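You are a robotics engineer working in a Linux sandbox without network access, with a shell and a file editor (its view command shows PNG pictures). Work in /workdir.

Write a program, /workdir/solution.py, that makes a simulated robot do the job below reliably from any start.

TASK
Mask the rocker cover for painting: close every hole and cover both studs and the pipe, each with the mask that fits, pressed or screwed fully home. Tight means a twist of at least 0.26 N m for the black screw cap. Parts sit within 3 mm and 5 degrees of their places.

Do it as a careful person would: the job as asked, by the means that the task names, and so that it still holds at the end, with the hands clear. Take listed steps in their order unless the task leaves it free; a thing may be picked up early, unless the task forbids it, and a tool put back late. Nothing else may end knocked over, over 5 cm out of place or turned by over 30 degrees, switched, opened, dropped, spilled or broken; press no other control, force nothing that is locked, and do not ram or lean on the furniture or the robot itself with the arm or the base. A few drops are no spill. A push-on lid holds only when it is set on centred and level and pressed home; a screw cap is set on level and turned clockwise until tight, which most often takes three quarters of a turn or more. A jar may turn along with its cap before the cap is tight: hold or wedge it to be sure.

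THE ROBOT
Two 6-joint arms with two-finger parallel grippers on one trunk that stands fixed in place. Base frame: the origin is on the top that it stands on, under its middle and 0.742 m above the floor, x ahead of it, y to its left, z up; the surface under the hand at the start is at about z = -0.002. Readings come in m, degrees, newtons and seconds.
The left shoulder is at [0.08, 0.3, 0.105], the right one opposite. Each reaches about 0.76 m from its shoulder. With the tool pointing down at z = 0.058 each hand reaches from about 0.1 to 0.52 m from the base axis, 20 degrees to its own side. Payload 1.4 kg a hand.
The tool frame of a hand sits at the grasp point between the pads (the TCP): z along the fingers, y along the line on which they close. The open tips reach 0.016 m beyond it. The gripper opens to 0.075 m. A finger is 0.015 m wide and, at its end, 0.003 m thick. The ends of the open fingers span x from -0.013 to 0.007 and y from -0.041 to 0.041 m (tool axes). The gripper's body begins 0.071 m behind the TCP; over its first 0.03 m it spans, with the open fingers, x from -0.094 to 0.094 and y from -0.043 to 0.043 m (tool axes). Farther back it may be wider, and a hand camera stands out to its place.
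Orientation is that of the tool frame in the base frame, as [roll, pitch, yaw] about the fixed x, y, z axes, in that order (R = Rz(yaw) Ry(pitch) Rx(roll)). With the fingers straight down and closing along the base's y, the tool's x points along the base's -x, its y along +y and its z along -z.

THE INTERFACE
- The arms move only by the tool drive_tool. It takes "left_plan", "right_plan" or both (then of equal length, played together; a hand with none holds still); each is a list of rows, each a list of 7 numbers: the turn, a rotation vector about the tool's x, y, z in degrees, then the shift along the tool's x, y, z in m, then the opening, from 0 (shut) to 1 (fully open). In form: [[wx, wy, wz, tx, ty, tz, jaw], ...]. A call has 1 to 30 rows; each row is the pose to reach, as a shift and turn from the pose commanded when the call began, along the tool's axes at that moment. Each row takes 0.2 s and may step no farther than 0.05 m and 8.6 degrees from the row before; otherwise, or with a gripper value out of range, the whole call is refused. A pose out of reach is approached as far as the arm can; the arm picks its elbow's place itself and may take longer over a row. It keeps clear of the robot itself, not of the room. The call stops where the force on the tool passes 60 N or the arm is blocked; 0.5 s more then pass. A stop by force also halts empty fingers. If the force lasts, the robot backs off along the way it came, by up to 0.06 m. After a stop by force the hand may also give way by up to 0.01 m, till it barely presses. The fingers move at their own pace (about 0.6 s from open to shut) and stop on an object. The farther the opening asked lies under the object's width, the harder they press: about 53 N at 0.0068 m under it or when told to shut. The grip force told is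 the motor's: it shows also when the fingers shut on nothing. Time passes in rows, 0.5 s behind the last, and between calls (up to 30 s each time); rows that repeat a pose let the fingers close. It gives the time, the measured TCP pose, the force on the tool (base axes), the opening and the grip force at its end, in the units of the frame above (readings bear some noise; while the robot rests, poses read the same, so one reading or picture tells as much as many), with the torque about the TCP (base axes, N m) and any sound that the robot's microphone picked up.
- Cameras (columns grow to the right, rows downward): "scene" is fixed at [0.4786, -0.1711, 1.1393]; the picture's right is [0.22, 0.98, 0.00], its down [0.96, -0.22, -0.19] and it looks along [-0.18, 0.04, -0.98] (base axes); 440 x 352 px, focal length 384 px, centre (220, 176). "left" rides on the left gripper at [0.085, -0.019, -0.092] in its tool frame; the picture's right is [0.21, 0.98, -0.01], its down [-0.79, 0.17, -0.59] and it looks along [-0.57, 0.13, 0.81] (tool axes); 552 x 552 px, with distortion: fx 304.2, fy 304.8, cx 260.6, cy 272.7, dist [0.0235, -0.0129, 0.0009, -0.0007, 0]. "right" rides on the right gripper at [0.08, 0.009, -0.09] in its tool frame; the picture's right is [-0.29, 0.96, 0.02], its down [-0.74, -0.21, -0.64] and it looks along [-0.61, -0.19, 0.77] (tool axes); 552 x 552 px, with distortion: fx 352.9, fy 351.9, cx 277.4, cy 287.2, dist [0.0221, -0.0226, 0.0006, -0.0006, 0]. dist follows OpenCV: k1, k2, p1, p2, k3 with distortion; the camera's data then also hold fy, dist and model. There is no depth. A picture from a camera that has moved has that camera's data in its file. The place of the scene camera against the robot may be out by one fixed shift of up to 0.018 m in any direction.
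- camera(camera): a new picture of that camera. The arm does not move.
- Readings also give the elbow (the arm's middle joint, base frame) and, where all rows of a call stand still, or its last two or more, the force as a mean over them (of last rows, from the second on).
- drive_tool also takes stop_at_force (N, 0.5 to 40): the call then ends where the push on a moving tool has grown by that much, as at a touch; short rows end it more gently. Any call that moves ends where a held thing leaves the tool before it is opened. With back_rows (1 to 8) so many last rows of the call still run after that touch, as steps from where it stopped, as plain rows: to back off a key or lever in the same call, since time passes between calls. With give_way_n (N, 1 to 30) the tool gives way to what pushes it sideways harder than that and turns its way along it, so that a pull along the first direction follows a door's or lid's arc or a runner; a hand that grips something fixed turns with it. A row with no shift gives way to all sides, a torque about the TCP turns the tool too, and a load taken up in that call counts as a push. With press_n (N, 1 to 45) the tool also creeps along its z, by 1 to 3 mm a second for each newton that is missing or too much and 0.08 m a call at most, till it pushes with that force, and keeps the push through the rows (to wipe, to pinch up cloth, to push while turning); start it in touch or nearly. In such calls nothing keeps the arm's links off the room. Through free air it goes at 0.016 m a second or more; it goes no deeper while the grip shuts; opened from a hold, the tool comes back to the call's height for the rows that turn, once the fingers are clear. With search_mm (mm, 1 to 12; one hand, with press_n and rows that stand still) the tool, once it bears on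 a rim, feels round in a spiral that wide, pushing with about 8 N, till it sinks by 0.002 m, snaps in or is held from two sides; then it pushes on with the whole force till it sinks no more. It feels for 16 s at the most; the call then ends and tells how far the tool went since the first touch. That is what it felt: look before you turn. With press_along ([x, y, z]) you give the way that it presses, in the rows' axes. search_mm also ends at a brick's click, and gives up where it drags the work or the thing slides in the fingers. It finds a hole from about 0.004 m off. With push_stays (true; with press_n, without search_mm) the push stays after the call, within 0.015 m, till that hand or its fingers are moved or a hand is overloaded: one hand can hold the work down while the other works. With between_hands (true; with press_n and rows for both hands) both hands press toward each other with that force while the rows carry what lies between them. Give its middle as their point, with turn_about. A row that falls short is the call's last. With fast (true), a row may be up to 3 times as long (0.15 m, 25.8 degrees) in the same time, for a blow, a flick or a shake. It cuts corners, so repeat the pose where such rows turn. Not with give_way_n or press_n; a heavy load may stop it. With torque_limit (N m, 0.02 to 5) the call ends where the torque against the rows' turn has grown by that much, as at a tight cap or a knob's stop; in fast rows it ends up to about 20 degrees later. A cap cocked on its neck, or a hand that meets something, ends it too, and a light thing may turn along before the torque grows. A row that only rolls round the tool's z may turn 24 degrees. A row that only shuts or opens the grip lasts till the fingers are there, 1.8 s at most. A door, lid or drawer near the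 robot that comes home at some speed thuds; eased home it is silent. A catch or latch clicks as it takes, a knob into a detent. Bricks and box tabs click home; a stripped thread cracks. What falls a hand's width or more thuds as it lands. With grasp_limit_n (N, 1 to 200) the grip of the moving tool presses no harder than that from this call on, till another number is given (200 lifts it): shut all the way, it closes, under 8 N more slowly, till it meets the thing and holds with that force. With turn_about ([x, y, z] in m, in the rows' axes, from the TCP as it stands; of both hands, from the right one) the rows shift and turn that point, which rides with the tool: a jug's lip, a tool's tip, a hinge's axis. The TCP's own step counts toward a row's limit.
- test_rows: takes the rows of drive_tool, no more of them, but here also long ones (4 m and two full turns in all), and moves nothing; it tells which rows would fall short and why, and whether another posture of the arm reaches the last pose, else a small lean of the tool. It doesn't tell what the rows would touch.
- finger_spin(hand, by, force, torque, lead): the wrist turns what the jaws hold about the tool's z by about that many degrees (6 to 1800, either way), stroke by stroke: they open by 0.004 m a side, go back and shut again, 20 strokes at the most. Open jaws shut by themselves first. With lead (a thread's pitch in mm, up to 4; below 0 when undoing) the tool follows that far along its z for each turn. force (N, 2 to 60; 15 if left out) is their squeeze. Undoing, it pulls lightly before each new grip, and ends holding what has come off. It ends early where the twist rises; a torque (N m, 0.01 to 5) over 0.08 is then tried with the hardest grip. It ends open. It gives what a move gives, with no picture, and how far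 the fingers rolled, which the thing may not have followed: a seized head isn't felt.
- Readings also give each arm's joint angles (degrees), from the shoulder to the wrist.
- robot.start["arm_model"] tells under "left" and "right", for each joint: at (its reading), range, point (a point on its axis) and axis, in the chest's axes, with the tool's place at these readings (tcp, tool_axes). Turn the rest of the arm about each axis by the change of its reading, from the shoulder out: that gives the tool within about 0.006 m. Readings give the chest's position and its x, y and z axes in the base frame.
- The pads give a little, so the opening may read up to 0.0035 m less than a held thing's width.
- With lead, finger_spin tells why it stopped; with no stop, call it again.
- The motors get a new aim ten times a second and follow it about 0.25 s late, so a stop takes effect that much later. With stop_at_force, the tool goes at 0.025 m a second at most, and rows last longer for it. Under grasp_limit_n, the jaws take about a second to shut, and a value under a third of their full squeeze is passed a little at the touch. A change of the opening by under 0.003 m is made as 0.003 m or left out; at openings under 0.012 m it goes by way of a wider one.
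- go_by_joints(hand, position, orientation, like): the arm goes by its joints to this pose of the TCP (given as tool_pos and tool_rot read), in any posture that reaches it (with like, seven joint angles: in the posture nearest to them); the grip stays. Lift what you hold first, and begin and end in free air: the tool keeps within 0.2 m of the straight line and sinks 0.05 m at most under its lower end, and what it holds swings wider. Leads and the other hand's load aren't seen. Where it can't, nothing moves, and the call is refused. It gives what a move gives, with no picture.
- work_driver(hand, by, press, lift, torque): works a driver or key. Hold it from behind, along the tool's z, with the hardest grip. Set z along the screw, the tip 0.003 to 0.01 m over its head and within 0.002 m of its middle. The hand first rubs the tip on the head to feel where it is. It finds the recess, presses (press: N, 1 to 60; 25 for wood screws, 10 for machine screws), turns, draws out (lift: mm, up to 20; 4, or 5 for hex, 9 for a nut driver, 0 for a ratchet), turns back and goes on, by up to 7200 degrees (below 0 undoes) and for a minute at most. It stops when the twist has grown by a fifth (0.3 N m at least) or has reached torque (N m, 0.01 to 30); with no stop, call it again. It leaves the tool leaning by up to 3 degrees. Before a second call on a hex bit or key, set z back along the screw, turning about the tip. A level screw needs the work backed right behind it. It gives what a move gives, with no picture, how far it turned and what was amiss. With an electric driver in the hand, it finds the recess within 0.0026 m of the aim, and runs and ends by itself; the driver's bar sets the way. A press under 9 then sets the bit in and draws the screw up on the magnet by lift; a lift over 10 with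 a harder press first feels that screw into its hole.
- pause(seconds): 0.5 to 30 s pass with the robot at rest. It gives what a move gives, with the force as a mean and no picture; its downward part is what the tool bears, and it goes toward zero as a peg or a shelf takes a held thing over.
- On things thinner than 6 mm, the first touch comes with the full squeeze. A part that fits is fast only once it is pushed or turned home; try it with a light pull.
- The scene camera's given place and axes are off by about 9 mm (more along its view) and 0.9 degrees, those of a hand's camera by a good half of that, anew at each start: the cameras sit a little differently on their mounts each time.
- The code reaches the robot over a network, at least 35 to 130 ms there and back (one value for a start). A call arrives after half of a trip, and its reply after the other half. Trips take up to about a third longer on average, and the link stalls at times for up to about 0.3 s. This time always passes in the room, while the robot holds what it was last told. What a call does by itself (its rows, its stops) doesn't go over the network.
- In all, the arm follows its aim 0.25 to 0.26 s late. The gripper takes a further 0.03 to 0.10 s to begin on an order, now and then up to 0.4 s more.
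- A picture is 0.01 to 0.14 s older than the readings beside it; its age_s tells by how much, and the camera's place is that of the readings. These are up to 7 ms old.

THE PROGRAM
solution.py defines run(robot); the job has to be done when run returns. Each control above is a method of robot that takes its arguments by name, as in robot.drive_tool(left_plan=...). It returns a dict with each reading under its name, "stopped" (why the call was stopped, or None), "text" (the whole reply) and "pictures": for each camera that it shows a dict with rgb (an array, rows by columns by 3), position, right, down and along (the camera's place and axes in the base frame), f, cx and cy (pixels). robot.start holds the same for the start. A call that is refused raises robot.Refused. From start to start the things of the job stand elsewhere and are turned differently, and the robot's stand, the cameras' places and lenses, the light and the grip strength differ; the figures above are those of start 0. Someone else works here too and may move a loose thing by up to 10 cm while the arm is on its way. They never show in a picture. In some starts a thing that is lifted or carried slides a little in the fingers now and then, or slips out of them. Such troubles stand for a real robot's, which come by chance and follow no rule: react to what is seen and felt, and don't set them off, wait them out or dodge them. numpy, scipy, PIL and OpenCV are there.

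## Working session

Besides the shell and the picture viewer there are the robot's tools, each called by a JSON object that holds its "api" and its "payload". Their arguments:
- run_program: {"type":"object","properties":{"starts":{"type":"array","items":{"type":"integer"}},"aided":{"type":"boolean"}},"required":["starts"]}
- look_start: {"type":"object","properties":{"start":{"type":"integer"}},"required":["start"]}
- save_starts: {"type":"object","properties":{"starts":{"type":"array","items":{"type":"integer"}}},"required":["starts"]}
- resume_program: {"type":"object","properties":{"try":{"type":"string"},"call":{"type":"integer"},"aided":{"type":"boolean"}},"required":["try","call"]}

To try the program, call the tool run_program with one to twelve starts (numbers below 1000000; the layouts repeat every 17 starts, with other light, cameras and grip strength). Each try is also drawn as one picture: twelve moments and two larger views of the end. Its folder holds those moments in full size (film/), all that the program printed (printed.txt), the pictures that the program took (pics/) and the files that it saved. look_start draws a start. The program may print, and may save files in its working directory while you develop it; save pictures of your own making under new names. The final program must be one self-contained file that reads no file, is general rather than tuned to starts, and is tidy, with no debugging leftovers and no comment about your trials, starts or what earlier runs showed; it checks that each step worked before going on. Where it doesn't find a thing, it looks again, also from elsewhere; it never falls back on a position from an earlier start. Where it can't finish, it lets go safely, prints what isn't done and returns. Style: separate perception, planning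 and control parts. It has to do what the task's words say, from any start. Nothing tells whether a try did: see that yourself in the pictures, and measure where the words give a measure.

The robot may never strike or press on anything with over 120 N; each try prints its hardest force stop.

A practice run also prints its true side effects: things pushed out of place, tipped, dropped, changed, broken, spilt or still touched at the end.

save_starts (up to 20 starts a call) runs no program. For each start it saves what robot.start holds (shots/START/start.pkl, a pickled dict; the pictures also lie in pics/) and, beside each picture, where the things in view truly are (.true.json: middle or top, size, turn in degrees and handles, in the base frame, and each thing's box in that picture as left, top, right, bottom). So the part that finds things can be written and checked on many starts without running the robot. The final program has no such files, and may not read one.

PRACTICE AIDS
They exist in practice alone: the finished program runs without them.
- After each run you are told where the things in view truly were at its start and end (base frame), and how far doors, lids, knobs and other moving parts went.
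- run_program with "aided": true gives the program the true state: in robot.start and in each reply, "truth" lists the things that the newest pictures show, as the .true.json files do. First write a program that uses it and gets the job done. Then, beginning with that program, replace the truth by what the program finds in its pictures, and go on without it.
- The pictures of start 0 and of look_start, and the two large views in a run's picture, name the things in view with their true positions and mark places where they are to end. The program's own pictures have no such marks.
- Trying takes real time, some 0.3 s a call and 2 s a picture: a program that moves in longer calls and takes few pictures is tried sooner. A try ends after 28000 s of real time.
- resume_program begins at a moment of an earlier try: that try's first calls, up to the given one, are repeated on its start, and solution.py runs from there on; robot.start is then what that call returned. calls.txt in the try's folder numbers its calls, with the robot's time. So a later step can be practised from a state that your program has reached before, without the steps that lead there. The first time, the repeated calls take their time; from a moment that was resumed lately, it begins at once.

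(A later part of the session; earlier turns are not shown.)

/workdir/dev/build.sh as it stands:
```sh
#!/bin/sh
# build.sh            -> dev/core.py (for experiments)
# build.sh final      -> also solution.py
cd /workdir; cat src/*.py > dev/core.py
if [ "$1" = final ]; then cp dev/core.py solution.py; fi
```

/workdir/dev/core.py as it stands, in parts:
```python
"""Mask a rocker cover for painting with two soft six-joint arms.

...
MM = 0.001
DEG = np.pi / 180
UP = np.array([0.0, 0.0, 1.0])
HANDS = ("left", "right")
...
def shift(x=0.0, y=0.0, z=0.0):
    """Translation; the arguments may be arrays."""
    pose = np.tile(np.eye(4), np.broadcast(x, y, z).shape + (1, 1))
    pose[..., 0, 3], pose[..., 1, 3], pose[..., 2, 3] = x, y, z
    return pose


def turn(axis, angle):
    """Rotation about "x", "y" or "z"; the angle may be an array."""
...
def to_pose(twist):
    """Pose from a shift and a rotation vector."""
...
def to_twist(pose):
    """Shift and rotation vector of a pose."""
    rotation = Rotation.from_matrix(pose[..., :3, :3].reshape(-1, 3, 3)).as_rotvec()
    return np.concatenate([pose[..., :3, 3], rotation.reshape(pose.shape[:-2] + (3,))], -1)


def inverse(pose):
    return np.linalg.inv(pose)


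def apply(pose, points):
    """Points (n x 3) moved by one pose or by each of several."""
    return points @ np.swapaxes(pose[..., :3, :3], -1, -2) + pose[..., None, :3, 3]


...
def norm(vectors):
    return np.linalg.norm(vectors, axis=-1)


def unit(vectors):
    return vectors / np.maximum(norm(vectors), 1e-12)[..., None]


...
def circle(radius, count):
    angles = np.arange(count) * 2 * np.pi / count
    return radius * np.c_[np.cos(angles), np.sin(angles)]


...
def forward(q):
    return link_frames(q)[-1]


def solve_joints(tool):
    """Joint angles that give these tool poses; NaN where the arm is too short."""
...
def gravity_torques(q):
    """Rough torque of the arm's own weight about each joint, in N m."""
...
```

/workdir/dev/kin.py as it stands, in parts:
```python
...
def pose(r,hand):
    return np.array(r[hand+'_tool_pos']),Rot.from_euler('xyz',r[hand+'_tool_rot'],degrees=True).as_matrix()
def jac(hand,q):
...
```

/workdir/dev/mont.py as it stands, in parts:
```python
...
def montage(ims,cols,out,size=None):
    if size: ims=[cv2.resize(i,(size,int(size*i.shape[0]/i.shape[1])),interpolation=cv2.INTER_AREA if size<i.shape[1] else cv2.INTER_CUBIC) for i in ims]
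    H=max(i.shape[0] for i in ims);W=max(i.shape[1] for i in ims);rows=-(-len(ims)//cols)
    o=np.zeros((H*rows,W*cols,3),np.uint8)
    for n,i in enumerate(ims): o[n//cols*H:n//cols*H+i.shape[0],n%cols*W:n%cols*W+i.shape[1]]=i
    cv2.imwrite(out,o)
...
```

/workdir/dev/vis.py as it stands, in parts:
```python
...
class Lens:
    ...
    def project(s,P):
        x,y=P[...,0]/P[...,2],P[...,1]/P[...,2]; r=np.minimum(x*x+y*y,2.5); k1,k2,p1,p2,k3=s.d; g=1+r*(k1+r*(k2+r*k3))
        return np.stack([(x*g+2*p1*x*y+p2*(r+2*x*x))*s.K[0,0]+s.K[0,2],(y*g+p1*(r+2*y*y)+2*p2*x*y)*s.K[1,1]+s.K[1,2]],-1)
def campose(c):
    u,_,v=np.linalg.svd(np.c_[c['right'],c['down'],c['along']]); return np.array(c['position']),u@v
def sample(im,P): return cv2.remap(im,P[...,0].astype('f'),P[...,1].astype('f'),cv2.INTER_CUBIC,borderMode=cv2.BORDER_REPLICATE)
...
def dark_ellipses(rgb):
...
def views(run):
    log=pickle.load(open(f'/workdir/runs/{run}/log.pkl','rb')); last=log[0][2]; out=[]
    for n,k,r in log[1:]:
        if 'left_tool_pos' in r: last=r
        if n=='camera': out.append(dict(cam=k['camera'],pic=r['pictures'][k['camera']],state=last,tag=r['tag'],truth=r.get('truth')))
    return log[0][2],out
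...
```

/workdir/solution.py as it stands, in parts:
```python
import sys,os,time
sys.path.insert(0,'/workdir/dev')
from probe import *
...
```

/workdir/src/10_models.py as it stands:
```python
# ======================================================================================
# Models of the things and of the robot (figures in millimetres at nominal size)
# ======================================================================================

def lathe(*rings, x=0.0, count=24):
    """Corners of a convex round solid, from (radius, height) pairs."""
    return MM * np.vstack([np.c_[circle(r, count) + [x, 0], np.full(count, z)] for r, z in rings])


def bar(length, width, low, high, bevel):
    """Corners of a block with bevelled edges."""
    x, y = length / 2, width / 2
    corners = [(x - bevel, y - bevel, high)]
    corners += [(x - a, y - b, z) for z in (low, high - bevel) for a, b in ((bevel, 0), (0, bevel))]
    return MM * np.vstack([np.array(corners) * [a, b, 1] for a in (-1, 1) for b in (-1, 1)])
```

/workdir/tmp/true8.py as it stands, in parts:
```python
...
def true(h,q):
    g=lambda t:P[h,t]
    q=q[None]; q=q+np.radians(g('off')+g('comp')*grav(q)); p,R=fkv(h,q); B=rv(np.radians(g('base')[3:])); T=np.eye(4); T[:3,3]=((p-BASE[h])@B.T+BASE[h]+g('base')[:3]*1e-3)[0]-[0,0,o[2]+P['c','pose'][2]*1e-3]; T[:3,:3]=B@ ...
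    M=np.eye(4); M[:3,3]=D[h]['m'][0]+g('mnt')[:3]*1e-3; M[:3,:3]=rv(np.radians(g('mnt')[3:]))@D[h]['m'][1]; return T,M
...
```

View /workdir/tmp/a.png

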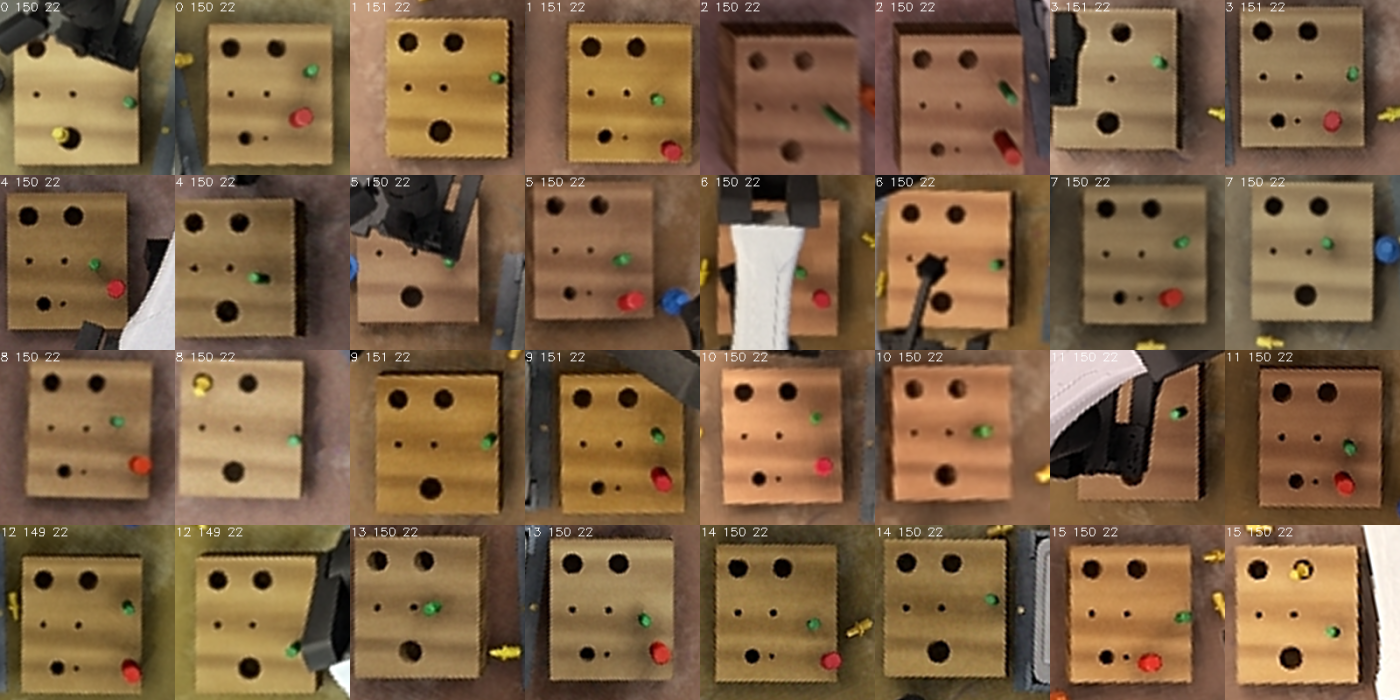

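```bash
cd /workdir; cat > tmp/s4.py <<'E'
import sys,pickle,json; sys.path.insert(0,'dev')
from core import *; import vis; from mont import montage
np.set_printoptions(precision=1,suppress=True,linewidth=200)
G=np.array([(-49,59),(7,59),(-49,0),(-4,0),(-31,-54),(-8,-54)]); A=[[] for _ in range(7)]
for s in range(80):
    st=pickle.load(open(f'shots/{s}/start.pkl','rb')); c=st['pictures']['scene']; p,R=vis.campose(c); T=json.load(open(f'shots/{s}/pics/000_scene.true.json'))['things']; E=vis.dark_ellipses(c['rgb'])
    for t in T:
        if t['name']!='mask board': continue
        k=t['size'][1]/0.17
        for e in E:
            d=np.c_[vis.Lens(c).norm(e[2]),np.ones(32)]@R.T; P=p+d*((t['foot_top_z'][1]-p[2])/d[:,2:]); P=((P-t['centre'])@vis.rz(t['yaw']*DEG))[:,:2]/k/MM; m=P.mean(0); r=norm(P-m).mean(); i=norm(G-m).argmin()
            if norm(G[i]-m)<22 and ((i<2 and r>8) or (i in(2,3) and r<7) or i>3):
                if i>3: i=5 if r>11 else 4 if r>6 else 6
                A[i].append([*m,r])
for a in A: print(len(a),np.mean(a,0))
ALL=pickle.load(open('tmp/ba.pkl','rb')); st,V,H=ALL['006_start3']; W=[v for v in V if v['cam']!='scene' and v['good']>=6]
def cam(v): return v['nom'][0]+v['x'][:3],Rotation.from_rotvec(v['x'][3:]).as_matrix()@v['nom'][1]
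a,b=np.meshgrid(np.arange(1120)/2-280,160-np.arange(640)/2); P=np.stack([a,b,0*a+7],-1)*MM; S=[]
for v in W:
    p,R=cam(v); X=(P-p)@R; uv=vis.Lens(v['pic']).project(X); im=vis.sample(v['pic']['rgb'],uv).astype('f'); im[(uv[...,1]>230)|(uv.min(-1)<0)|(uv[...,0]>551)|(X[...,2]<0.05)|(unit(p-P)[...,2]<0.75)]=np.nan; S.append(im.astype('f2'))
im=np.nan_to_num(np.nanmedian(np.array(S[::3]),0)).astype('u1')[...,::-1].copy()
for g in range(60,1120,100): im[::4,g]=(0,255,0)
for g in range(20,640,100): im[g,::4]=(0,255,0)
ims=[]
for sx in(-80,80):
    c=np.array([sx,-41,65])*MM; L=[]
    for v in W:
        p,R=cam(v); uv=vis.Lens(v['pic']).project((c-p)@R)
        if 20<uv[1]<200 and 20<uv[0]<530 and unit(p-c)[2]<0.8: L.append((norm(p-c),v))
    for d,v in sorted(L,key=lambda a:a[0])[:7]:
        p,R=cam(v); x=unit(np.cross(c-p,UP)); a,b=np.meshgrid(np.arange(160)/5-16,25-np.arange(250)/5); i=vis.sample(v['pic']['rgb'],vis.Lens(v['pic']).project((c+(a[...,None]*x+b[...,None]*UP)*MM-p)@R))[...,::-1].copy()
        i[::50,::4]=(0,255,0); i[::6,80]=(0,255,0); ims.append(i)
montage(ims,7,'tmp/b.png'); cv2.imwrite('tmp/a.png',np.vstack([im,cv2.imread('tmp/b.png')]))
E
python3 tmp/s4.py 2>&1 | grep -v -i warn
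```

```text
97 [-48.2  57.2  11.5]
93 [ 8.1 57.8 11.5]
42 [-46.2   1.2   3.9]
43 [-4.8  0.2  3.9]
60 [-26.3 -54.6   8.4]
55 [-13.2 -53.1  13.5]
6 [-10.9 -47.    3.2]
Traceback (most recent call last):
  File "/workdir/tmp/s4.py", line 20, in <module>
    p,R=cam(v); X=(P-p)@R; uv=vis.Lens(v['pic']).project(X); im=vis.sample(v['pic']['rgb'],uv).astype('f'); im[(uv[...,1]>230)|(uv.min(-1)<0)|(uv[...,0]>551)|(X[...,2]<0.05)|(unit(p-P)[...,2]<0.75)]=np.nan; S.append(im.astype('f2'))
                                                                           ~~~~~~~~^^^^^^^
KeyError: 'rgb'
```

View /workdir/tmp/a.png

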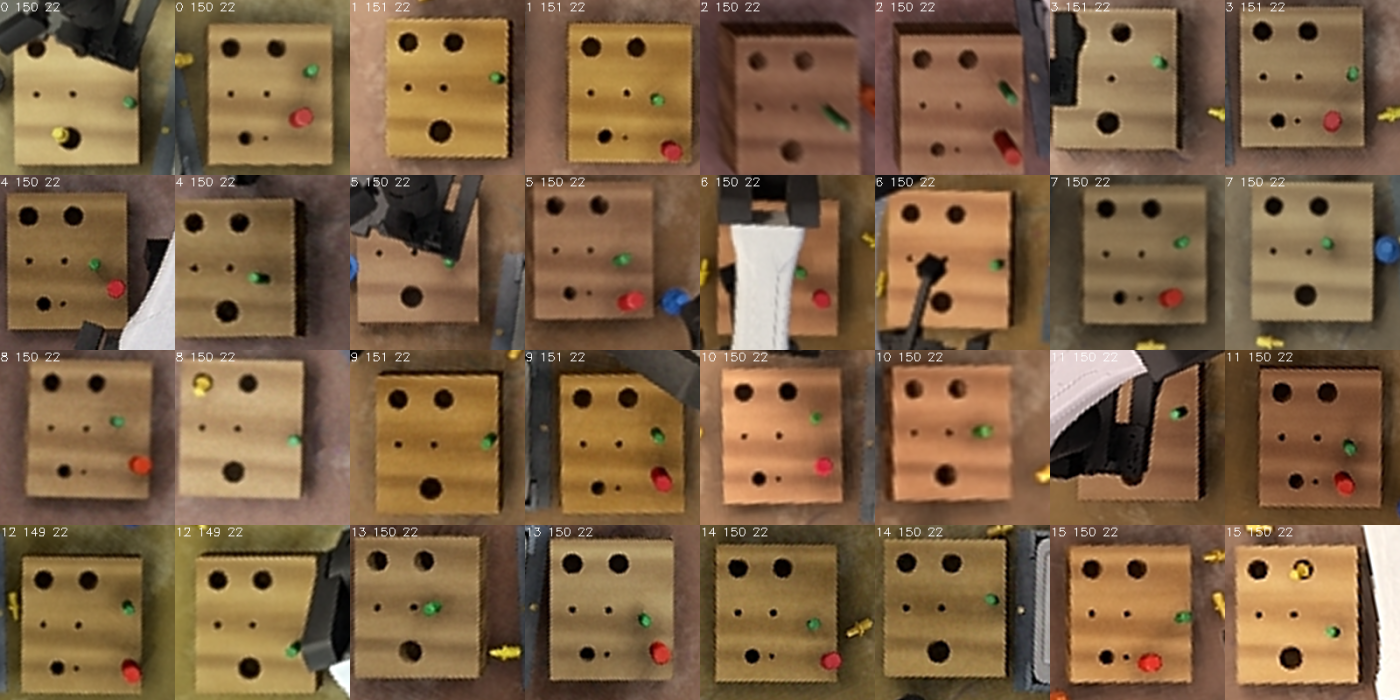

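```bash
cd /workdir; cat >> src/10_models.py <<'E'
# Dark openings as x, y, height above the bench and radius.
COVER_HOLES = MM * np.array(
    [(x, 0, 56, 11.7) for x in (-120, -40, 40, 120)]
    + [(-80, 39, 65, 13.7), (70, 40, 53.3, 8.8), (94, 40, 53.3, 2.7), (150, 40, 77, 4.8)]
    + [(x, y, 53, 3.9) for x in (-140, 140) for y in (-81, 81)])
BOARD_HOLES = [MM * np.array([(-48, 57, 22, 11.7), (8, 57, 22, 11.7), (-48, 0, 22, 3.9), (-4, 0, 22, 3.9), last])
               for last in ((-11, -54, 22, 13.7), (-27, -54, 22, 8.8))]
FINGER_APEX = MM * np.array([6.0, 1.0, 16.0])


E
cat > src/20_views.py <<'E'
# ======================================================================================
# Perception: pictures, holes and calibration
# ======================================================================================

def reported_pose(picture):
    u, _, v = np.linalg.svd(np.c_[picture["right"], picture["down"], picture["along"]])
    pose = shift(*picture["position"])
    pose[:3, :3] = u @ v
    return pose


def sample(image, pixels):
    """Image values at a grid of pixel positions."""
    return cv2.remap(image, pixels.astype(np.float32), None, cv2.INTER_CUBIC, borderMode=cv2.BORDER_REPLICATE)


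class View:
    """A picture with its lens and its camera's pose in the world."""

    def __init__(self, picture):
        self.rgb = np.ascontiguousarray(picture["rgb"], np.uint8)
        self.size = np.array(self.rgb.shape[1::-1])
        self.focal = np.array([picture["f"], picture.get("fy", picture["f"])], float)
        self.centre = np.array([picture["cx"], picture["cy"]]) - 0.5
        self.distortion = np.array(picture.get("dist", np.zeros(5)), float)
        self.pose = reported_pose(picture)
        self.hidden = np.zeros(self.rgb.shape[:2], np.uint8)

    @property
    def eye(self):
        return self.pose[:3, 3]

    def to_pixels(self, local):
        """Pixels of points given in the camera's frame."""
        depth = np.maximum(local[..., 2], 1e-3)
        x, y = local[..., 0] / depth, local[..., 1] / depth
        k1, k2, p1, p2, k3 = self.distortion
        r = np.minimum(x * x + y * y, 2.0)
        gain = 1 + r * (k1 + r * (k2 + r * k3)) + 2 * np.clip(p1 * y + p2 * x, -0.01, 0.01)
        return np.stack([x * gain + p2 * r, y * gain + p1 * r], -1) * self.focal + self.centre

    def project(self, points):
        return self.to_pixels((points - self.eye) @ self.pose[:3, :3])

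    def to_local(self, pixels):
        """Lines of sight in the camera's frame, with a depth of one."""
        flat = ((pixels - self.centre) / self.focal).reshape(-1, 1, 2)
        flat = cv2.undistortPoints(flat, np.eye(3), self.distortion).reshape(pixels.shape)
        return np.concatenate([flat, np.ones(pixels.shape[:-1] + (1,))], -1)

    def rays(self, pixels):
        return unit(self.to_local(pixels)) @ self.pose[:3, :3].T

    def on_level(self, pixels, height):
        """Where the pixels' lines of sight pass a height."""
        rays = self.rays(pixels)
        return self.eye + rays * ((height - self.eye[2]) / np.minimum(rays[..., 2], -1e-3))[..., None]

    def hide(self, solids, border):
        """Mark the pixels behind these convex solids as telling nothing."""
        for solid in solids:
            hull = cv2.convexHull(np.clip(self.project(solid), -5000, 5000).round().astype(np.int32))
            cv2.fillConvexPoly(self.hidden, hull, 1)
            cv2.polylines(self.hidden, [hull], True, 1, 2 * border + 1)

    def shows(self, pixels, border=2):
        inside = ((pixels >= border) & (pixels <= self.size - 1 - border)).all(-1)
        index = np.clip(pixels.round(), 0, self.size - 1).astype(int)
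        return inside & (self.hidden[index[..., 1], index[..., 0]] == 0)


def ellipse_points(ellipse, count=32):
    """Points round an OpenCV ellipse and their outward normals."""
    centre, axes, angle = ellipse
    ring, rotation = circle(0.5, count), turn("z", angle * DEG)[:2, :2].T
    return ring * axes @ rotation + centre, unit(ring * axes[::-1] @ rotation)


def ellipse_misfit(ellipse, points):
    centre, axes, angle = ellipse
    local = (points - centre) @ turn("z", angle * DEG)[:2, :2] * 2 / axes
    return np.std((norm(local) - 1) * norm(local) / (norm(local * 2 / axes) + 1e-9))


def peak_places(values):
    """Place of each row's maximum, to a fraction of a step."""
    rows, best = np.arange(len(values)), np.clip(values.argmax(1), 1, values.shape[1] - 2)
    before, at, after = (values[rows, best + step] for step in (-1, 0, 1))
    return best + 0.5 * np.clip((before - after) / np.minimum(before - 2 * at + after, -1e-6), -2, 2)


def trace_rim(grey, ellipse):
    """Quality, ellipse and rim pixels of the dark hole near an ellipse; None if there is none."""
    steps = np.arange(-3, 3.1, 0.5)
    for _ in range(2):
        points, normals = ellipse_points(ellipse)
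        profiles = sample(grey, points[:, None] + normals[:, None] * steps[:, None])
        rise = profiles[:, 2:] - profiles[:, :-2]
        rim = points + normals * (steps[1] + 0.5 * peak_places(rise))[:, None]
        ellipse = cv2.fitEllipse(rim.astype(np.float32))
        if not ellipse[1][0] > 1.5:
            return None
    misfit = ellipse_misfit(ellipse, rim)
    inner, outer = np.median(sample(grey, np.array([0.4 * rim + 0.6 * rim.mean(0), rim + 2 * normals])), 1)
    if misfit < 0.25 + 0.004 * ellipse[1][1] and np.percentile(rise.max(1), 10) > 2 and inner < 0.6 * outer:
        return np.median(rise.max(1)) / (misfit + 0.15), ellipse, rim
    return None


def find_rims(view):
    """Rim pixels (holes x 32 x 2) of all that looks like a dark round hole."""
    grey = cv2.GaussianBlur(view.rgb.astype(np.float32).mean(2), (0, 0), 0.7)
    found = []
    for level in np.geomspace(12, 170, 11):
        for contour in cv2.findContours((grey < level).astype(np.uint8), cv2.RETR_LIST, cv2.CHAIN_APPROX_NONE)[0]:
            if 8 <= len(contour) <= 450 and cv2.contourArea(contour, True) <= 0:
                centre, (short, long), angle = ellipse = cv2.fitEllipse(contour)
                if 1.5 < short and long < 3.5 * short and ellipse_misfit(ellipse, contour[:, 0]) < 0.3 + 0.03 * short:
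                    found.append(trace_rim(grey, (centre, (short + 1, long + 1), angle)))
    kept = []
    for _, (centre, (short, _), _), rim in sorted(filter(None, found), key=lambda hole: -hole[0]):
        apart = all(norm(other.mean(0) - centre) > 0.4 * max(short, width) for width, other in kept)
        if apart and view.shows(rim).all():
            kept.append((short, rim))
    return np.array([rim for _, rim in kept]).reshape(-1, 32, 2)


def rims_on_levels(view, rims, holes):
    """Centres (rims x holes x 3) of the rims at each hole's height, and whether their sizes suit."""
    points = view.on_level(rims[:, None], holes[None, :, 2, None])
    middle = points.mean(2)
    flat = (points - middle[:, :, None])[..., :2]
    moments = np.swapaxes(flat, 2, 3) @ flat + 1e-12 * np.eye(2)
    offset = np.linalg.solve(moments, np.swapaxes(flat, 2, 3) @ (norm(flat) ** 2 / 2)[..., None])[..., 0]
    radii = norm(flat - offset[:, :, None])
    middle[..., :2] += offset
    pixel = norm(middle - view.eye) / view.focal[0]
    suits = np.abs(radii.mean(2) - holes[:, 3]) < 0.2 * holes[:, 3] + 0.3 * pixel
    return middle, suits & (radii.std(2) < 0.1 * holes[:, 3] + 0.2 * pixel) & (pixel < 10 * MM)


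def match_pattern(view, rims, holes, gate, stretch):
    """Placings of a hole pattern, best first: pose, and for each hole its rim's index or -1."""
    if len(rims) < 2:
        return []
    centres, suits = rims_on_levels(view, rims, holes)
    rim_of, hole_of = np.nonzero(suits)
    seen, model = centres[suits][:, :2] @ [1, 1j], holes[hole_of, :2] @ [1, 1j]
    placings = {}
    for a, b in itertools.combinations(range(len(seen)), 2):
        if abs(model[b] - model[a]) < 30 * MM:
            continue
        factor = (seen[b] - seen[a]) / (model[b] - model[a])
        if abs(abs(factor) - 1) > stretch:
            continue
        misses = np.abs(seen[a] + factor * (model - model[a]) - seen) / gate
        near = misses < 1
        yaw = np.angle(np.vdot(model[near] - model[near].mean(), seen[near]))
        origin = seen[near].mean() - np.exp(1j * yaw) * model[near].mean()
        pairing = np.full(len(holes), -1)
        pairing[hole_of[near]] = rim_of[near]
        score = np.sum(1 - 0.5 * misses[near] ** 2)
        if score > placings.get(tuple(pairing), [0])[0]:
            placings[tuple(pairing)] = score, shift(origin.real, origin.imag) @ turn("z", yaw), pairing
    return [placing[1:] for placing in sorted(placings.values(), key=lambda placing: -placing[0])]


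def minimise(residuals, start, rounds):
    """Gauss-Newton with soft outlier weights; `residuals` takes a batch of parameter vectors."""
    values, probes = np.array(start, float), 1e-4 * np.eye(len(start) + 1, len(start), -1)
    for _ in range(rounds):
        batch = residuals(values + probes)
        weights = (1 + (batch[0] / 3) ** 2) ** -0.25
        slopes = (batch[1:] - batch[0]) / 1e-4 * weights
        values -= np.linalg.solve(slopes @ slopes.T, slopes @ (batch[0] * weights))
    return values


def hole_misses(cameras, points, sights):
    """Differences between the holes as predicted and as seen, on the plane at unit depth."""
    local = (points - cameras[..., None, :3, 3]) @ cameras[..., :3, :3]
    misses = np.nan_to_num(local[..., :2] / local[..., 2:] - sights)
    return misses.reshape(misses.shape[:-2] + (-1,))


def sight_holes(view, rims, holes, pairing, spread):
    """Correct the view's pose, known to `spread`, by the holes (in the world) that it shows.

    Returns their lines of sight, with NaN for the holes that are not seen."""
    given, rows = view.pose, np.arange(len(holes))
    correction = np.zeros(6)
    for gate in (4.0, 2.0, 1.5):
        centres = rims_on_levels(view, rims, holes)[0][pairing, rows]
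        local = apply(inverse(view.pose), centres)
        sights = np.where(pairing[:, None] < 0, np.nan, local[:, :2] / local[:, 2:])

        def residuals(batch):
            misses = hole_misses(given @ to_pose(batch * spread), holes[:, :3], sights)
            return np.c_[misses * view.focal[0] / PIXEL_NOISE, batch]

        correction = minimise(residuals, correction, 4)
        view.pose = given @ to_pose(correction * spread)
        centres, suits = rims_on_levels(view, rims, holes)
        misses = np.where(suits, norm(view.project(centres) - view.project(holes[:, :3])), np.inf)
        pairing = np.where(misses.min(0) < gate, misses.argmin(0), -1)
    return np.where(pairing[:, None] < 0, np.nan, sights)


def pose_spread(millimetres, degrees):
    return np.repeat([millimetres * MM, degrees * DEG], 3)


PIXEL_NOISE = 0.3


class ArmModel:
    """Where tool and camera truly are at given joint readings.

    The errors, in units of their spread, are those of the root's pose, the joints' zeros,
    their sag under gravity, their backlash and the camera's mount."""

    USUAL = np.r_[np.zeros(12), np.array([0, 0.05, 0.3, 0.6, 0.6, 0]) * DEG, np.zeros(12)]
    SPREAD = np.r_[np.full(3, 15 * MM), np.array([0.7, 1, 2]) * DEG, np.array([0.5, 1, 1, 3, 2, 2.5]) * DEG,
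                   np.array([1, 0.05, 0.2, 0.5, 0.5, 1]) * DEG, np.full(6, 0.15 * DEG), pose_spread(5, 0.8)]

    def __init__(self, root, mount):
        self.root, self.given_mount = root, mount
        self.errors = np.zeros(len(self.SPREAD))

    def split(self, errors):
        values = self.USUAL + self.SPREAD * (self.errors if errors is None else errors)
        return np.split(values, 5, -1)

    def base(self, errors=None):
        return self.root @ to_pose(self.split(errors)[0])

    def mount(self, errors=None):
        return self.given_mount @ to_pose(self.split(errors)[4])

    def true_joints(self, q, lead=0.0, errors=None):
        """`lead` is how far the commanded angles lie beyond the readings."""
        _, zeros, sag, backlash, _ = self.split(errors)
        return q + zeros + sag * gravity_torques(q) + backlash * np.tanh(lead / 0.003)

    def tool(self, q, lead=0.0, errors=None):
        return self.base(errors) @ forward(self.true_joints(q, lead, errors))

    def joints(self, tool, lead=0.0):
        """Joint readings at which the tool truly has these poses."""
        q = true = solve_joints(inverse(self.base()) @ tool)
        for _ in range(3):
            q = q + true - self.true_joints(q, lead)
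        return q


class Calibration:
    """Fits both arms' errors, and the size of the things, to all views of the cover's holes."""

    VIEW_SPREAD = pose_spread(0.3, 0.08)
    SCALE_SPREAD = 0.03

    def __init__(self, models, cover, scale):
        self.models, self.cover, self.scale = models, cover, scale
        self.records = {hand: [] for hand in models}
        self.fingertips = {}

    @property
    def holes(self):
        return np.c_[apply(self.cover, COVER_HOLES[:, :3] * self.scale), COVER_HOLES[:, 3] * self.scale]

    def add_view(self, hand, q, lead, view, sights):
        twists = np.r_[np.zeros((1, 6)), np.diag(self.VIEW_SPREAD)]
        misses = hole_misses(view.pose @ to_pose(twists), self.holes[:, :3], sights)
        slopes = misses[1:] - misses[0]
        covariance = slopes.T @ slopes + np.eye(sights.size) * (PIXEL_NOISE / view.focal[0]) ** 2
        self.records[hand].append((q, lead, sights, inverse(np.linalg.cholesky(covariance))))

    def arm_residuals(self, hand, errors, scales):
        model, parts = self.models[hand], [errors]
        if self.records[hand]:
            q, lead, sights, whiten = map(np.array, zip(*self.records[hand]))
            cameras = model.tool(q, lead, errors[:, None]) @ model.mount(errors[:, None])
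            points = apply(self.cover, COVER_HOLES[:, :3] * scales[:, None, None, None])
            parts.append((whiten @ hole_misses(cameras, points, sights)[..., None]).reshape(len(errors), -1))
        if hand in self.fingertips:
            parts.append(hole_misses(model.mount(errors), *self.fingertips[hand]) / 0.003)
        return np.hstack(parts)

    def fit_all(self):
        def residuals(batch):
            scales = self.scale + self.SCALE_SPREAD * batch[:, 0]
            arms = zip(HANDS, np.split(batch[:, 1:], 2, 1))
            return np.hstack([batch[:, :1]] + [self.arm_residuals(hand, errors, scales) for hand, errors in arms])

        values = minimise(residuals, np.concatenate([[0]] + [self.models[hand].errors for hand in HANDS]), 8)
        self.scale += self.SCALE_SPREAD * values[0]
        for hand, errors in zip(HANDS, np.split(values[1:], 2)):
            self.models[hand].errors = errors

    def fit_arm(self, hand):
        model = self.models[hand]
        model.errors = minimise(lambda batch: self.arm_residuals(hand, batch, np.array([self.scale])), model.errors, 3)


def find_fingertips(views, expected):
    """Pixels of the two fingertips, from views in which only the background differs."""
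    grey = np.percentile([view.rgb.mean(2) / np.median(view.rgb[:150].mean(2)) for view in views], 60, axis=0)
    dark = cv2.GaussianBlur(grey, (0, 0), 0.7) < 0.68
    labels = cv2.connectedComponents(dark.astype(np.uint8))[1]
    pixels = np.argwhere(dark & (np.bincount(labels.ravel())[labels] > 3000))[:, ::-1].astype(float)
    tips = []
    for tip, behind in expected:
        near = pixels[norm(pixels - tip) < 70]
        if len(near) < 50:
            return None
        reach = near @ unit(tip - behind)
        tips.append(near[reach > reach.max() - 1.5].mean(0))
    return np.array(tips)


E
sh dev/build.sh
cat > dev/old.py <<'E'
# views of the early probe runs with the new code
import sys,pickle,json,os,time; sys.path.insert(0,'/workdir/dev')
from core import *; import vis; from mont import montage
np.set_printoptions(precision=2,suppress=True,linewidth=200)
ROOT={'left':shift(.06,.3,.105),'right':shift(.06,-.3,.105)}
def rpose(r,h):
    T=shift(*r[h+'_tool_pos']); T[:3,:3]=Rotation.from_euler('xyz',r[h+'_tool_rot'],degrees=True).as_matrix(); return T
def load(run):
    st,V=vis.views(run); t=[t for t in json.load(open(f'/workdir/shots/{run.split("start")[1]}/pics/000_scene.true.json'))['things'] if t['name']=='rocker cover'][0]; k=t['size'][0]/0.39
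    models={h:ArmModel(ROOT[h],inverse(rpose(st,h))@reported_pose(st['pictures'][h])) for h in HANDS}
    C=Calibration(models,shift(*t['centre'][:2])@turn('z',t['yaw']*DEG),k*1.01); out={h:[] for h in HANDS}
    for v in V:
        h=v['cam']
        if h=='scene': continue
        w=View(v['pic']); q=solve_joints(inverse(ROOT[h])@w.pose@inverse(models[h].given_mount)); w.q=q; w.lead=v['tag'][2]-q; rims=find_rims(w)
        P=[p for p in match_pattern(w,rims,COVER_HOLES*C.scale,12*MM,0.25) if (abs(to_twist(inverse(C.cover)@p[0]))<[.08,.08,1,1,1,.25]).all()]
        if not P or (P[0][1]>=0).sum()<3: continue
        s=sight_holes(w,rims,C.holes,P[0][1],pose_spread(20,4)); w.s=s
        if np.isfinite(s[:,0]).sum()>=4: C.add_view(h,q,w.lead,w,s); out[h].append(w)
    return C,out,k
E
cat > tmp/s5.py <<'E'
import sys; sys.path.insert(0,'dev')
from old import *; import copy
rng=np.random.default_rng(0)
for run in ('005_start0','006_start2','006_start3'):
    C,W,k=load(run); C0=copy.deepcopy(C); t=time.time(); C.fit_all(); print(run,k,C.scale,[len(w) for w in W.values()],time.time()-t)
    def err(C,h): 
        m=C.models[h]; return np.array([to_twist(inverse(m.tool(w.q,w.lead))@w.pose@inverse(m.mount())) for w in W[h] if np.isfinite(w.s[:,0]).sum()>=7])/pose_spread(1,1)
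    for h in HANDS:
        m=C.models[h]
        for w in W[h]:
            g=m.tool(w.q,w.lead)@m.mount(); sp=pose_spread(1,.3); w.pose=g@to_pose(sp*minimise(lambda b:np.c_[hole_misses(g@to_pose(b*sp),C.holes[:,:3],w.s)*1000,b],np.zeros(6),4))
        a=m.split(None); print('  ',a[0]/pose_spread(1,1),a[1]/DEG,a[2]/DEG,a[3]/DEG,a[4]/pose_spread(1,1)); print('   rms',err(C,h).std(0))
        w=W[h][0]; tips=np.array([FINGER_APEX*[1,s,1]+[0,s*0.0375,0] for s in(-1,1)]); ex=w.to_pixels(apply(inverse(m.mount()),np.stack([tips,tips-[0,0,.02]],1)))
        px=find_fingertips(W[h][:10],ex); d=w.to_local(px)@m.mount()[:3,:3].T; e=m.mount()[:3,3]; print('   tips',((e+d*((0.016-e[2])/d[:,2:]))*1000).ravel(),(find_fingertips(W[h][10:20],ex)-px).ravel())
    for n in (8,8,12,12):
        D=copy.deepcopy(C0); D.records={h:[r[i] for i in rng.permutation(len(r))[:n]] for h,r in D.records.items()}; D.fit_all(); print('   sub',n,round(D.scale,4),*[np.sqrt((err(D,h)**2).mean(0)) for h in HANDS])
    pickle.dump((C,W),open(f'tmp/{run}.pkl','wb'))
E
python3 tmp/s5.py
```

```text
005_start0 1.0769230769230769 1.0780774008021377 [50, 49] 0.07123064994812012
   [-6.13  0.68  1.78  0.47 -0.89  0.77] [ 0.05  0.2  -0.47 -0.69  1.49 -0.58] [0.   0.05 0.1  0.37 0.6  0.  ] [-0.19 -0.07 -0.01 -0.11 -0.19 -0.3 ] [ 3.28 -4.24  8.76  0.48 -0.03 -0.33]
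   rms [0.31 0.42 0.22 0.12 0.11 0.17]
   tips [  4.   -39.83  16.     4.71  38.69  16.  ] [ 0.25 -0.31 -0.64 -0.18]
   [-1.   -0.72 -0.88 -0.01 -1.08  0.13] [ 0.01  0.38 -0.98  0.02 -0.53 -1.57] [0.   0.06 0.15 0.42 0.92 0.  ] [-0.12 -0.04 -0.02 -0.1  -0.22 -0.22] [-4.21 -1.84  5.39 -0.36  0.23  0.32]
   rms [0.53 0.34 0.22 0.09 0.1  0.14]
   tips [  4.84 -38.63  16.     4.76  39.05  16.  ] [0.37 0.04 0.09 0.  ]
   sub 8 1.0773 [0.53 0.67 0.44 0.14 0.13 0.22] [0.64 0.76 0.43 0.22 0.27 0.26]
   sub 8 1.0762 [0.87 0.67 0.75 0.17 0.13 0.21] [0.85 1.31 0.44 0.18 0.17 0.19]
   sub 12 1.0785 [0.39 0.59 0.23 0.14 0.12 0.18] [1.02 0.7  0.45 0.16 0.18 0.19]
   sub 12 1.0791 [0.44 0.54 0.44 0.17 0.15 0.17] [0.63 0.47 0.49 0.11 0.14 0.15]
006_start2 1.0282051282051283 1.035601205635964 [46, 48] 0.06299567222595215
   [18.89  9.96  8.26 -0.28 -1.16 -0.46] [-0.03  0.97 -1.28  3.28  1.35 -1.75] [0.   0.07 0.38 0.88 1.6  0.  ] [-0.16 -0.14 -0.07 -0.3  -0.5  -0.73] [-4.07 -1.61 10.38  0.19 -0.24 -0.19]
   rms [0.84 1.14 0.52 0.32 0.24 0.36]
   tips [  6.25 -38.91  16.     6.51  38.91  16.  ] [  0.    0.  -17.9   4.2]
   [10.31 -0.27  6.29 -0.51 -0.63 -0.78] [-0.05  0.38 -0.52  3.14 -1.64 -0.24] [0.   0.07 0.11 0.64 0.71 0.  ] [-0.22 -0.06  0.08 -0.13 -0.5  -0.63] [ 0.44  2.35 -4.38 -0.19  0.04 -0.04]
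   rms [0.85 0.88 0.43 0.23 0.23 0.36]
   tips [  5.08 -40.16  16.     6.02  38.9   16.  ] [ 0.    0.   -0.32  0.06]
   sub 8 1.0445 [1.76 1.58 2.62 0.37 0.29 0.52] [1.77 1.31 2.5  0.49 0.35 0.43]
   sub 8 1.0431 [1.46 1.09 2.23 0.32 0.29 0.5 ] [2.83 1.92 2.13 0.3  0.37 0.37]
   sub 12 1.0401 [1.47 1.48 1.44 0.46 0.42 0.42] [1.74 1.32 1.93 0.35 0.3  0.45]
   sub 12 1.0345 [1.08 1.82 1.14 0.45 0.33 0.48] [1.16 1.23 0.97 0.31 0.3  0.47]
006_start3 0.9846153846153846 0.9851005669789478 [50, 46] 0.0649573802947998
   [-4.25 -3.47  4.85  0.02 -1.03  0.59] [ 0.04  0.51 -0.25 -0.22  0.65  2.2 ] [ 0.    0.05 -0.02  0.51  0.78  0.  ] [-0.16 -0.07 -0.03 -0.1  -0.15 -0.22] [ 2.03 -1.34  1.78  0.37  0.09  0.22]
   rms [0.43 0.35 0.23 0.09 0.1  0.12]
   tips [  4.93 -39.13  16.     4.25  39.23  16.  ] [0.75 0.81 0.3  0.2 ]
   [-2.49 -8.02  7.68 -0.31 -0.99  0.33] [ 0.02  0.57 -0.3  -1.26 -1.2   2.78] [0.   0.04 0.05 0.32 0.64 0.  ] [-0.17 -0.05 -0.02 -0.12 -0.17 -0.26] [ 2.73  5.73  9.23  0.18 -0.52 -0.31]
   rms [0.54 0.48 0.3  0.12 0.11 0.14]
   tips [  5.3  -38.34  16.     4.99  39.51  16.  ] [ 0.73  0.27 -0.38  0.38]
   sub 8 0.9846 [0.98 0.53 0.39 0.15 0.15 0.21] [0.88 0.63 0.42 0.16 0.18 0.19]
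   sub 8 0.9868 [0.89 0.87 0.55 0.13 0.2  0.15] [0.83 0.82 0.48 0.23 0.2  0.18]
   sub 12 0.9832 [0.68 0.46 0.53 0.11 0.13 0.13] [0.71 0.71 0.58 0.14 0.13 0.16]
   sub 12 0.9881 [0.84 1.01 0.93 0.14 0.12 0.17] [0.77 0.7  0.88 0.18 0.16 0.23]
```

```bash
cd /workdir; cat > tmp/s4.py <<'E'
import sys; sys.path.insert(0,'dev')
from old import *
C,W=pickle.load(open('tmp/006_start3.pkl','rb')); W=W['left']+W['right']; k=C.scale
for w in W: w.pose=inverse(C.cover)@w.pose; w.pose[:3,3]/=k
a,b=np.meshgrid(np.arange(1120)/2-280,160-np.arange(640)/2); P=np.stack([a,b,0*a+7],-1)*MM; S=[]
for w in W[::2]:
    uv=w.project(P); im=sample(w.rgb,uv).astype('f'); im[(uv[...,1]>190)|(uv.min(-1)<0)|(uv[...,0]>551)|(unit(w.eye-P)[...,2]<0.8)]=np.nan; S.append(im.astype('f2'))
S=np.array(S); im=np.vstack([np.nan_to_num(np.nanmedian(S[:,i:i+64].astype('f'),0)) for i in range(0,640,64)]).astype('u1')[...,::-1].copy()
for g in range(60,1120,100): im[::4,g]=(0,255,0)
for g in range(20,640,100): im[g,::4]=(0,255,0)
ims=[]
for sx in(-80,80):
    c=np.array([sx,-41,65])*MM; L=[w for w in W if 20<w.project(c)[1]<160 and 20<w.project(c)[0]<530 and unit(w.eye-c)[2]<0.8]
    for w in sorted(L,key=lambda w:norm(w.eye-c))[:7]:
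        x=unit(np.cross(c-w.eye,UP)); a,b=np.meshgrid(np.arange(160)/5-16,25-np.arange(250)/5); i=sample(w.rgb,w.project(c+(a[...,None]*x+b[...,None]*UP)*MM))[...,::-1].copy()
        i[::50,::4]=(0,255,0); i[::6,80]=(0,255,0); cv2.putText(i,'%.1f %.1f'%tuple(x[:2]),(0,15),0,.5,(0,0,255)); ims.append(i)
montage(ims,7,'tmp/b.png'); cv2.imwrite('tmp/a.png',np.vstack([im,cv2.imread('tmp/b.png')]))
E
python3 tmp/s4.py 2>&1 | grep -v -i warn
```

```text
  S=np.array(S); im=np.vstack([np.nan_to_num(np.nanmedian(S[:,i:i+64].astype('f'),0)) for i in range(0,640,64)]).astype('u1')[...,::-1].copy()
```

View /workdir/tmp/a.png

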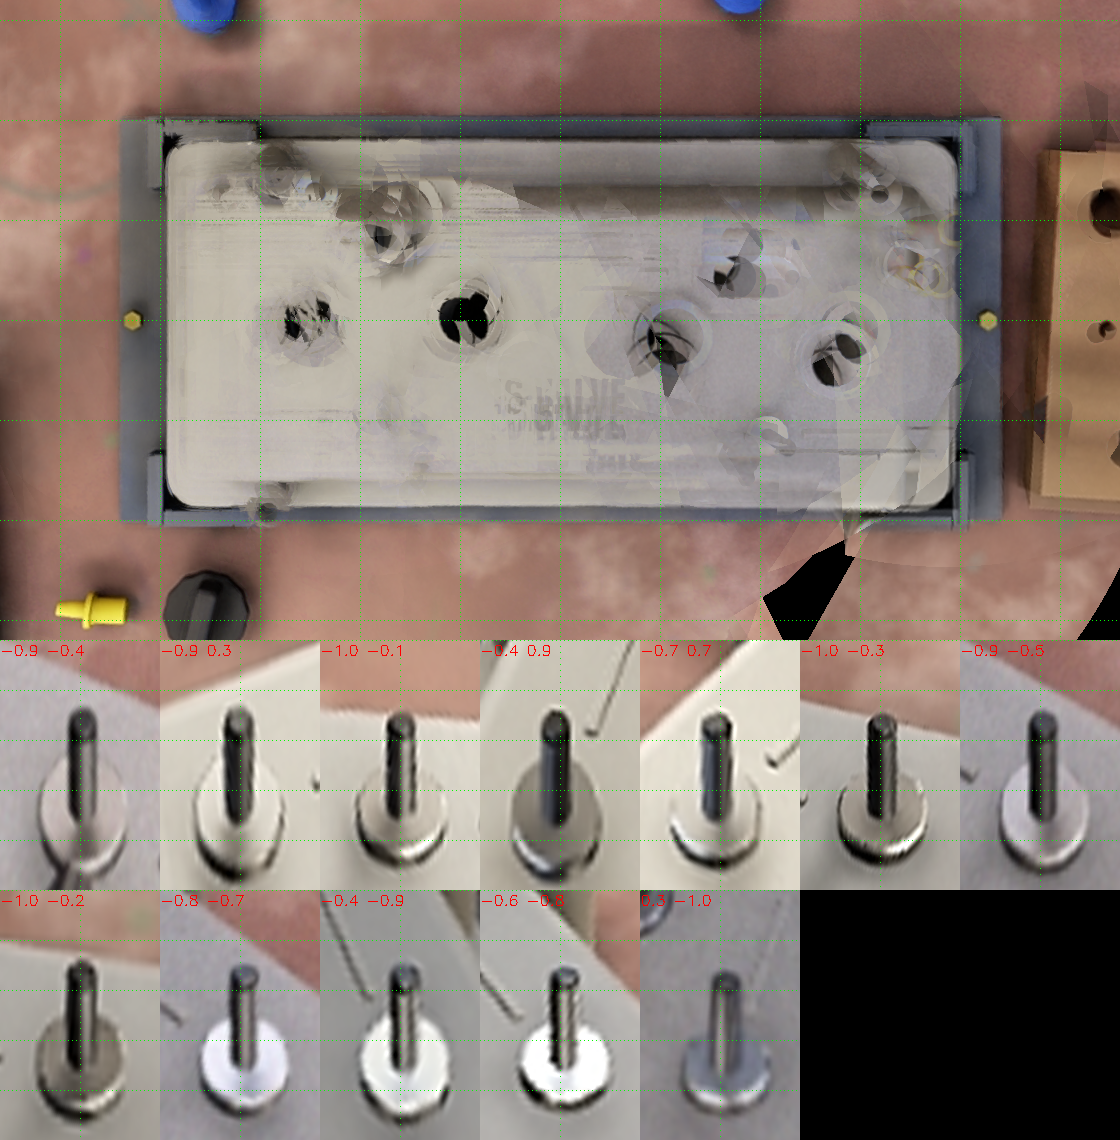

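```bash
cd /workdir; cat > tmp/s6.py <<'E'
import sys; sys.path.insert(0,'dev')
from old import *
for run in ('005_start0','006_start2','006_start3'):
    C,W=pickle.load(open(f'tmp/{run}.pkl','rb')); W=[w for w in W['left']+W['right'] if np.isfinite(w.s[:,0]).sum()>=6]
    C.records={'a':[]}; C.VIEW_SPREAD=pose_spread(2,.6)
    for w in W: C.add_view('a',0,0,w,w.s)
    _,_,S,Wh=map(np.array,zip(*C.records['a'])); cams=np.array([w.pose for w in W])
    f=lambda b:np.c_[(Wh@hole_misses(cams,apply(C.cover,(COVER_HOLES[:,:3]+b.reshape(-1,1,12,3)*MM)*C.scale),S)[...,None]).reshape(len(b),-1),b]
    print((COVER_HOLES[:,:3]/MM+minimise(f,np.zeros(36),5).reshape(12,3)).T)
E
python3 tmp/s6.py
cat > tmp/s7.py <<'E'
import sys; sys.path.insert(0,'dev')
from old import *
bad=0; ims=[]
for s in range(80):
    st=pickle.load(open(f'shots/{s}/start.pkl','rb')); w=View(st['pictures']['scene']); t=[t for t in json.load(open(f'shots/{s}/pics/000_scene.true.json'))['things'] if t['name']=='rocker cover'][0]
    P=match_pattern(w,find_rims(w),COVER_HOLES[:6],8*MM,0.12); T=shift(*t['centre'][:2])@turn('z',t['yaw']*DEG)
    e=to_twist(inverse(T)@P[0][0])[[0,1,5]]/[MM,MM,DEG] if P else np.full(3,99)
    if abs(e).max()>25 or (P[0][1]>=0).sum()<4: print(s,e,P and P[0][1]); ims.append(w.rgb[...,::-1])
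montage(ims[:12],4,'tmp/a.png',350)
E
python3 tmp/s7.py
```

```text
[[-120.    -39.99   40.03  120.    -80.02   70.03   94.    149.97 -140.04 -140.01  139.98  139.99]
 [   0.01    0.01    0.01    0.01   38.99   40.02   39.99   39.98  -81.02   81.    -80.99   80.99]
 [  55.97   56.     56.03   56.04   64.93   53.39   53.34   76.97   52.97   52.98   53.06   53.09]]
[[-120.02  -40.01   40.01  120.02  -80.04   70.01   93.97  149.95 -140.05 -140.04  139.97  140.02]
 [   0.04   -0.     -0.01   -0.03   39.     39.99   39.95   39.95  -81.     81.01  -81.05   80.98]
 [  55.97   55.99   55.99   56.03   64.93   53.39   53.31   76.92   52.92   52.94   53.     53.08]]
[[-119.98  -39.97   40.04  120.07  -80.     70.02   93.98  149.96 -139.99 -139.98  140.04  140.01]
 [  -0.02   -0.02   -0.03    0.     38.98   40.02   39.98   39.96  -81.01   80.97  -81.04   81.04]
 [  56.01   56.     55.96   55.95   64.94   53.36   53.34   76.92   53.     53.01   52.99   53.03]]
5 [-25.21   9.84   0.31] [ 3  8  9 -1 -1  6]
7 [ 4.29 11.02 -0.06] [ 8 -1 10 -1 -1  9]
8 [-6.28 15.5  -1.67] [ 0 -1  9 -1 -1  6]Traceback (most recent call last):
  File "/workdir/tmp/s7.py", line 5, in <module>
    st=pickle.load(open(f'shots/{s}/start.pkl','rb')); w=View(st['pictures']['scene']); t=[t for t in json.load(open(f'shots/{s}/pics/000_scene.true.json'))['things'] if t['name']=='rocker cover'][0]
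                                                                                          ~~~~~~~~~~~~~~~~~~~~~~~~~~~~~~~~~~~~~~~~~~~~~~~~~~~~~~~~~~~~~~~~~~~~~~~~~~~~~~~~~~~~~~~~~~~~~~~~~~~~~~~~~~^^^
IndexError: list index out of range
```

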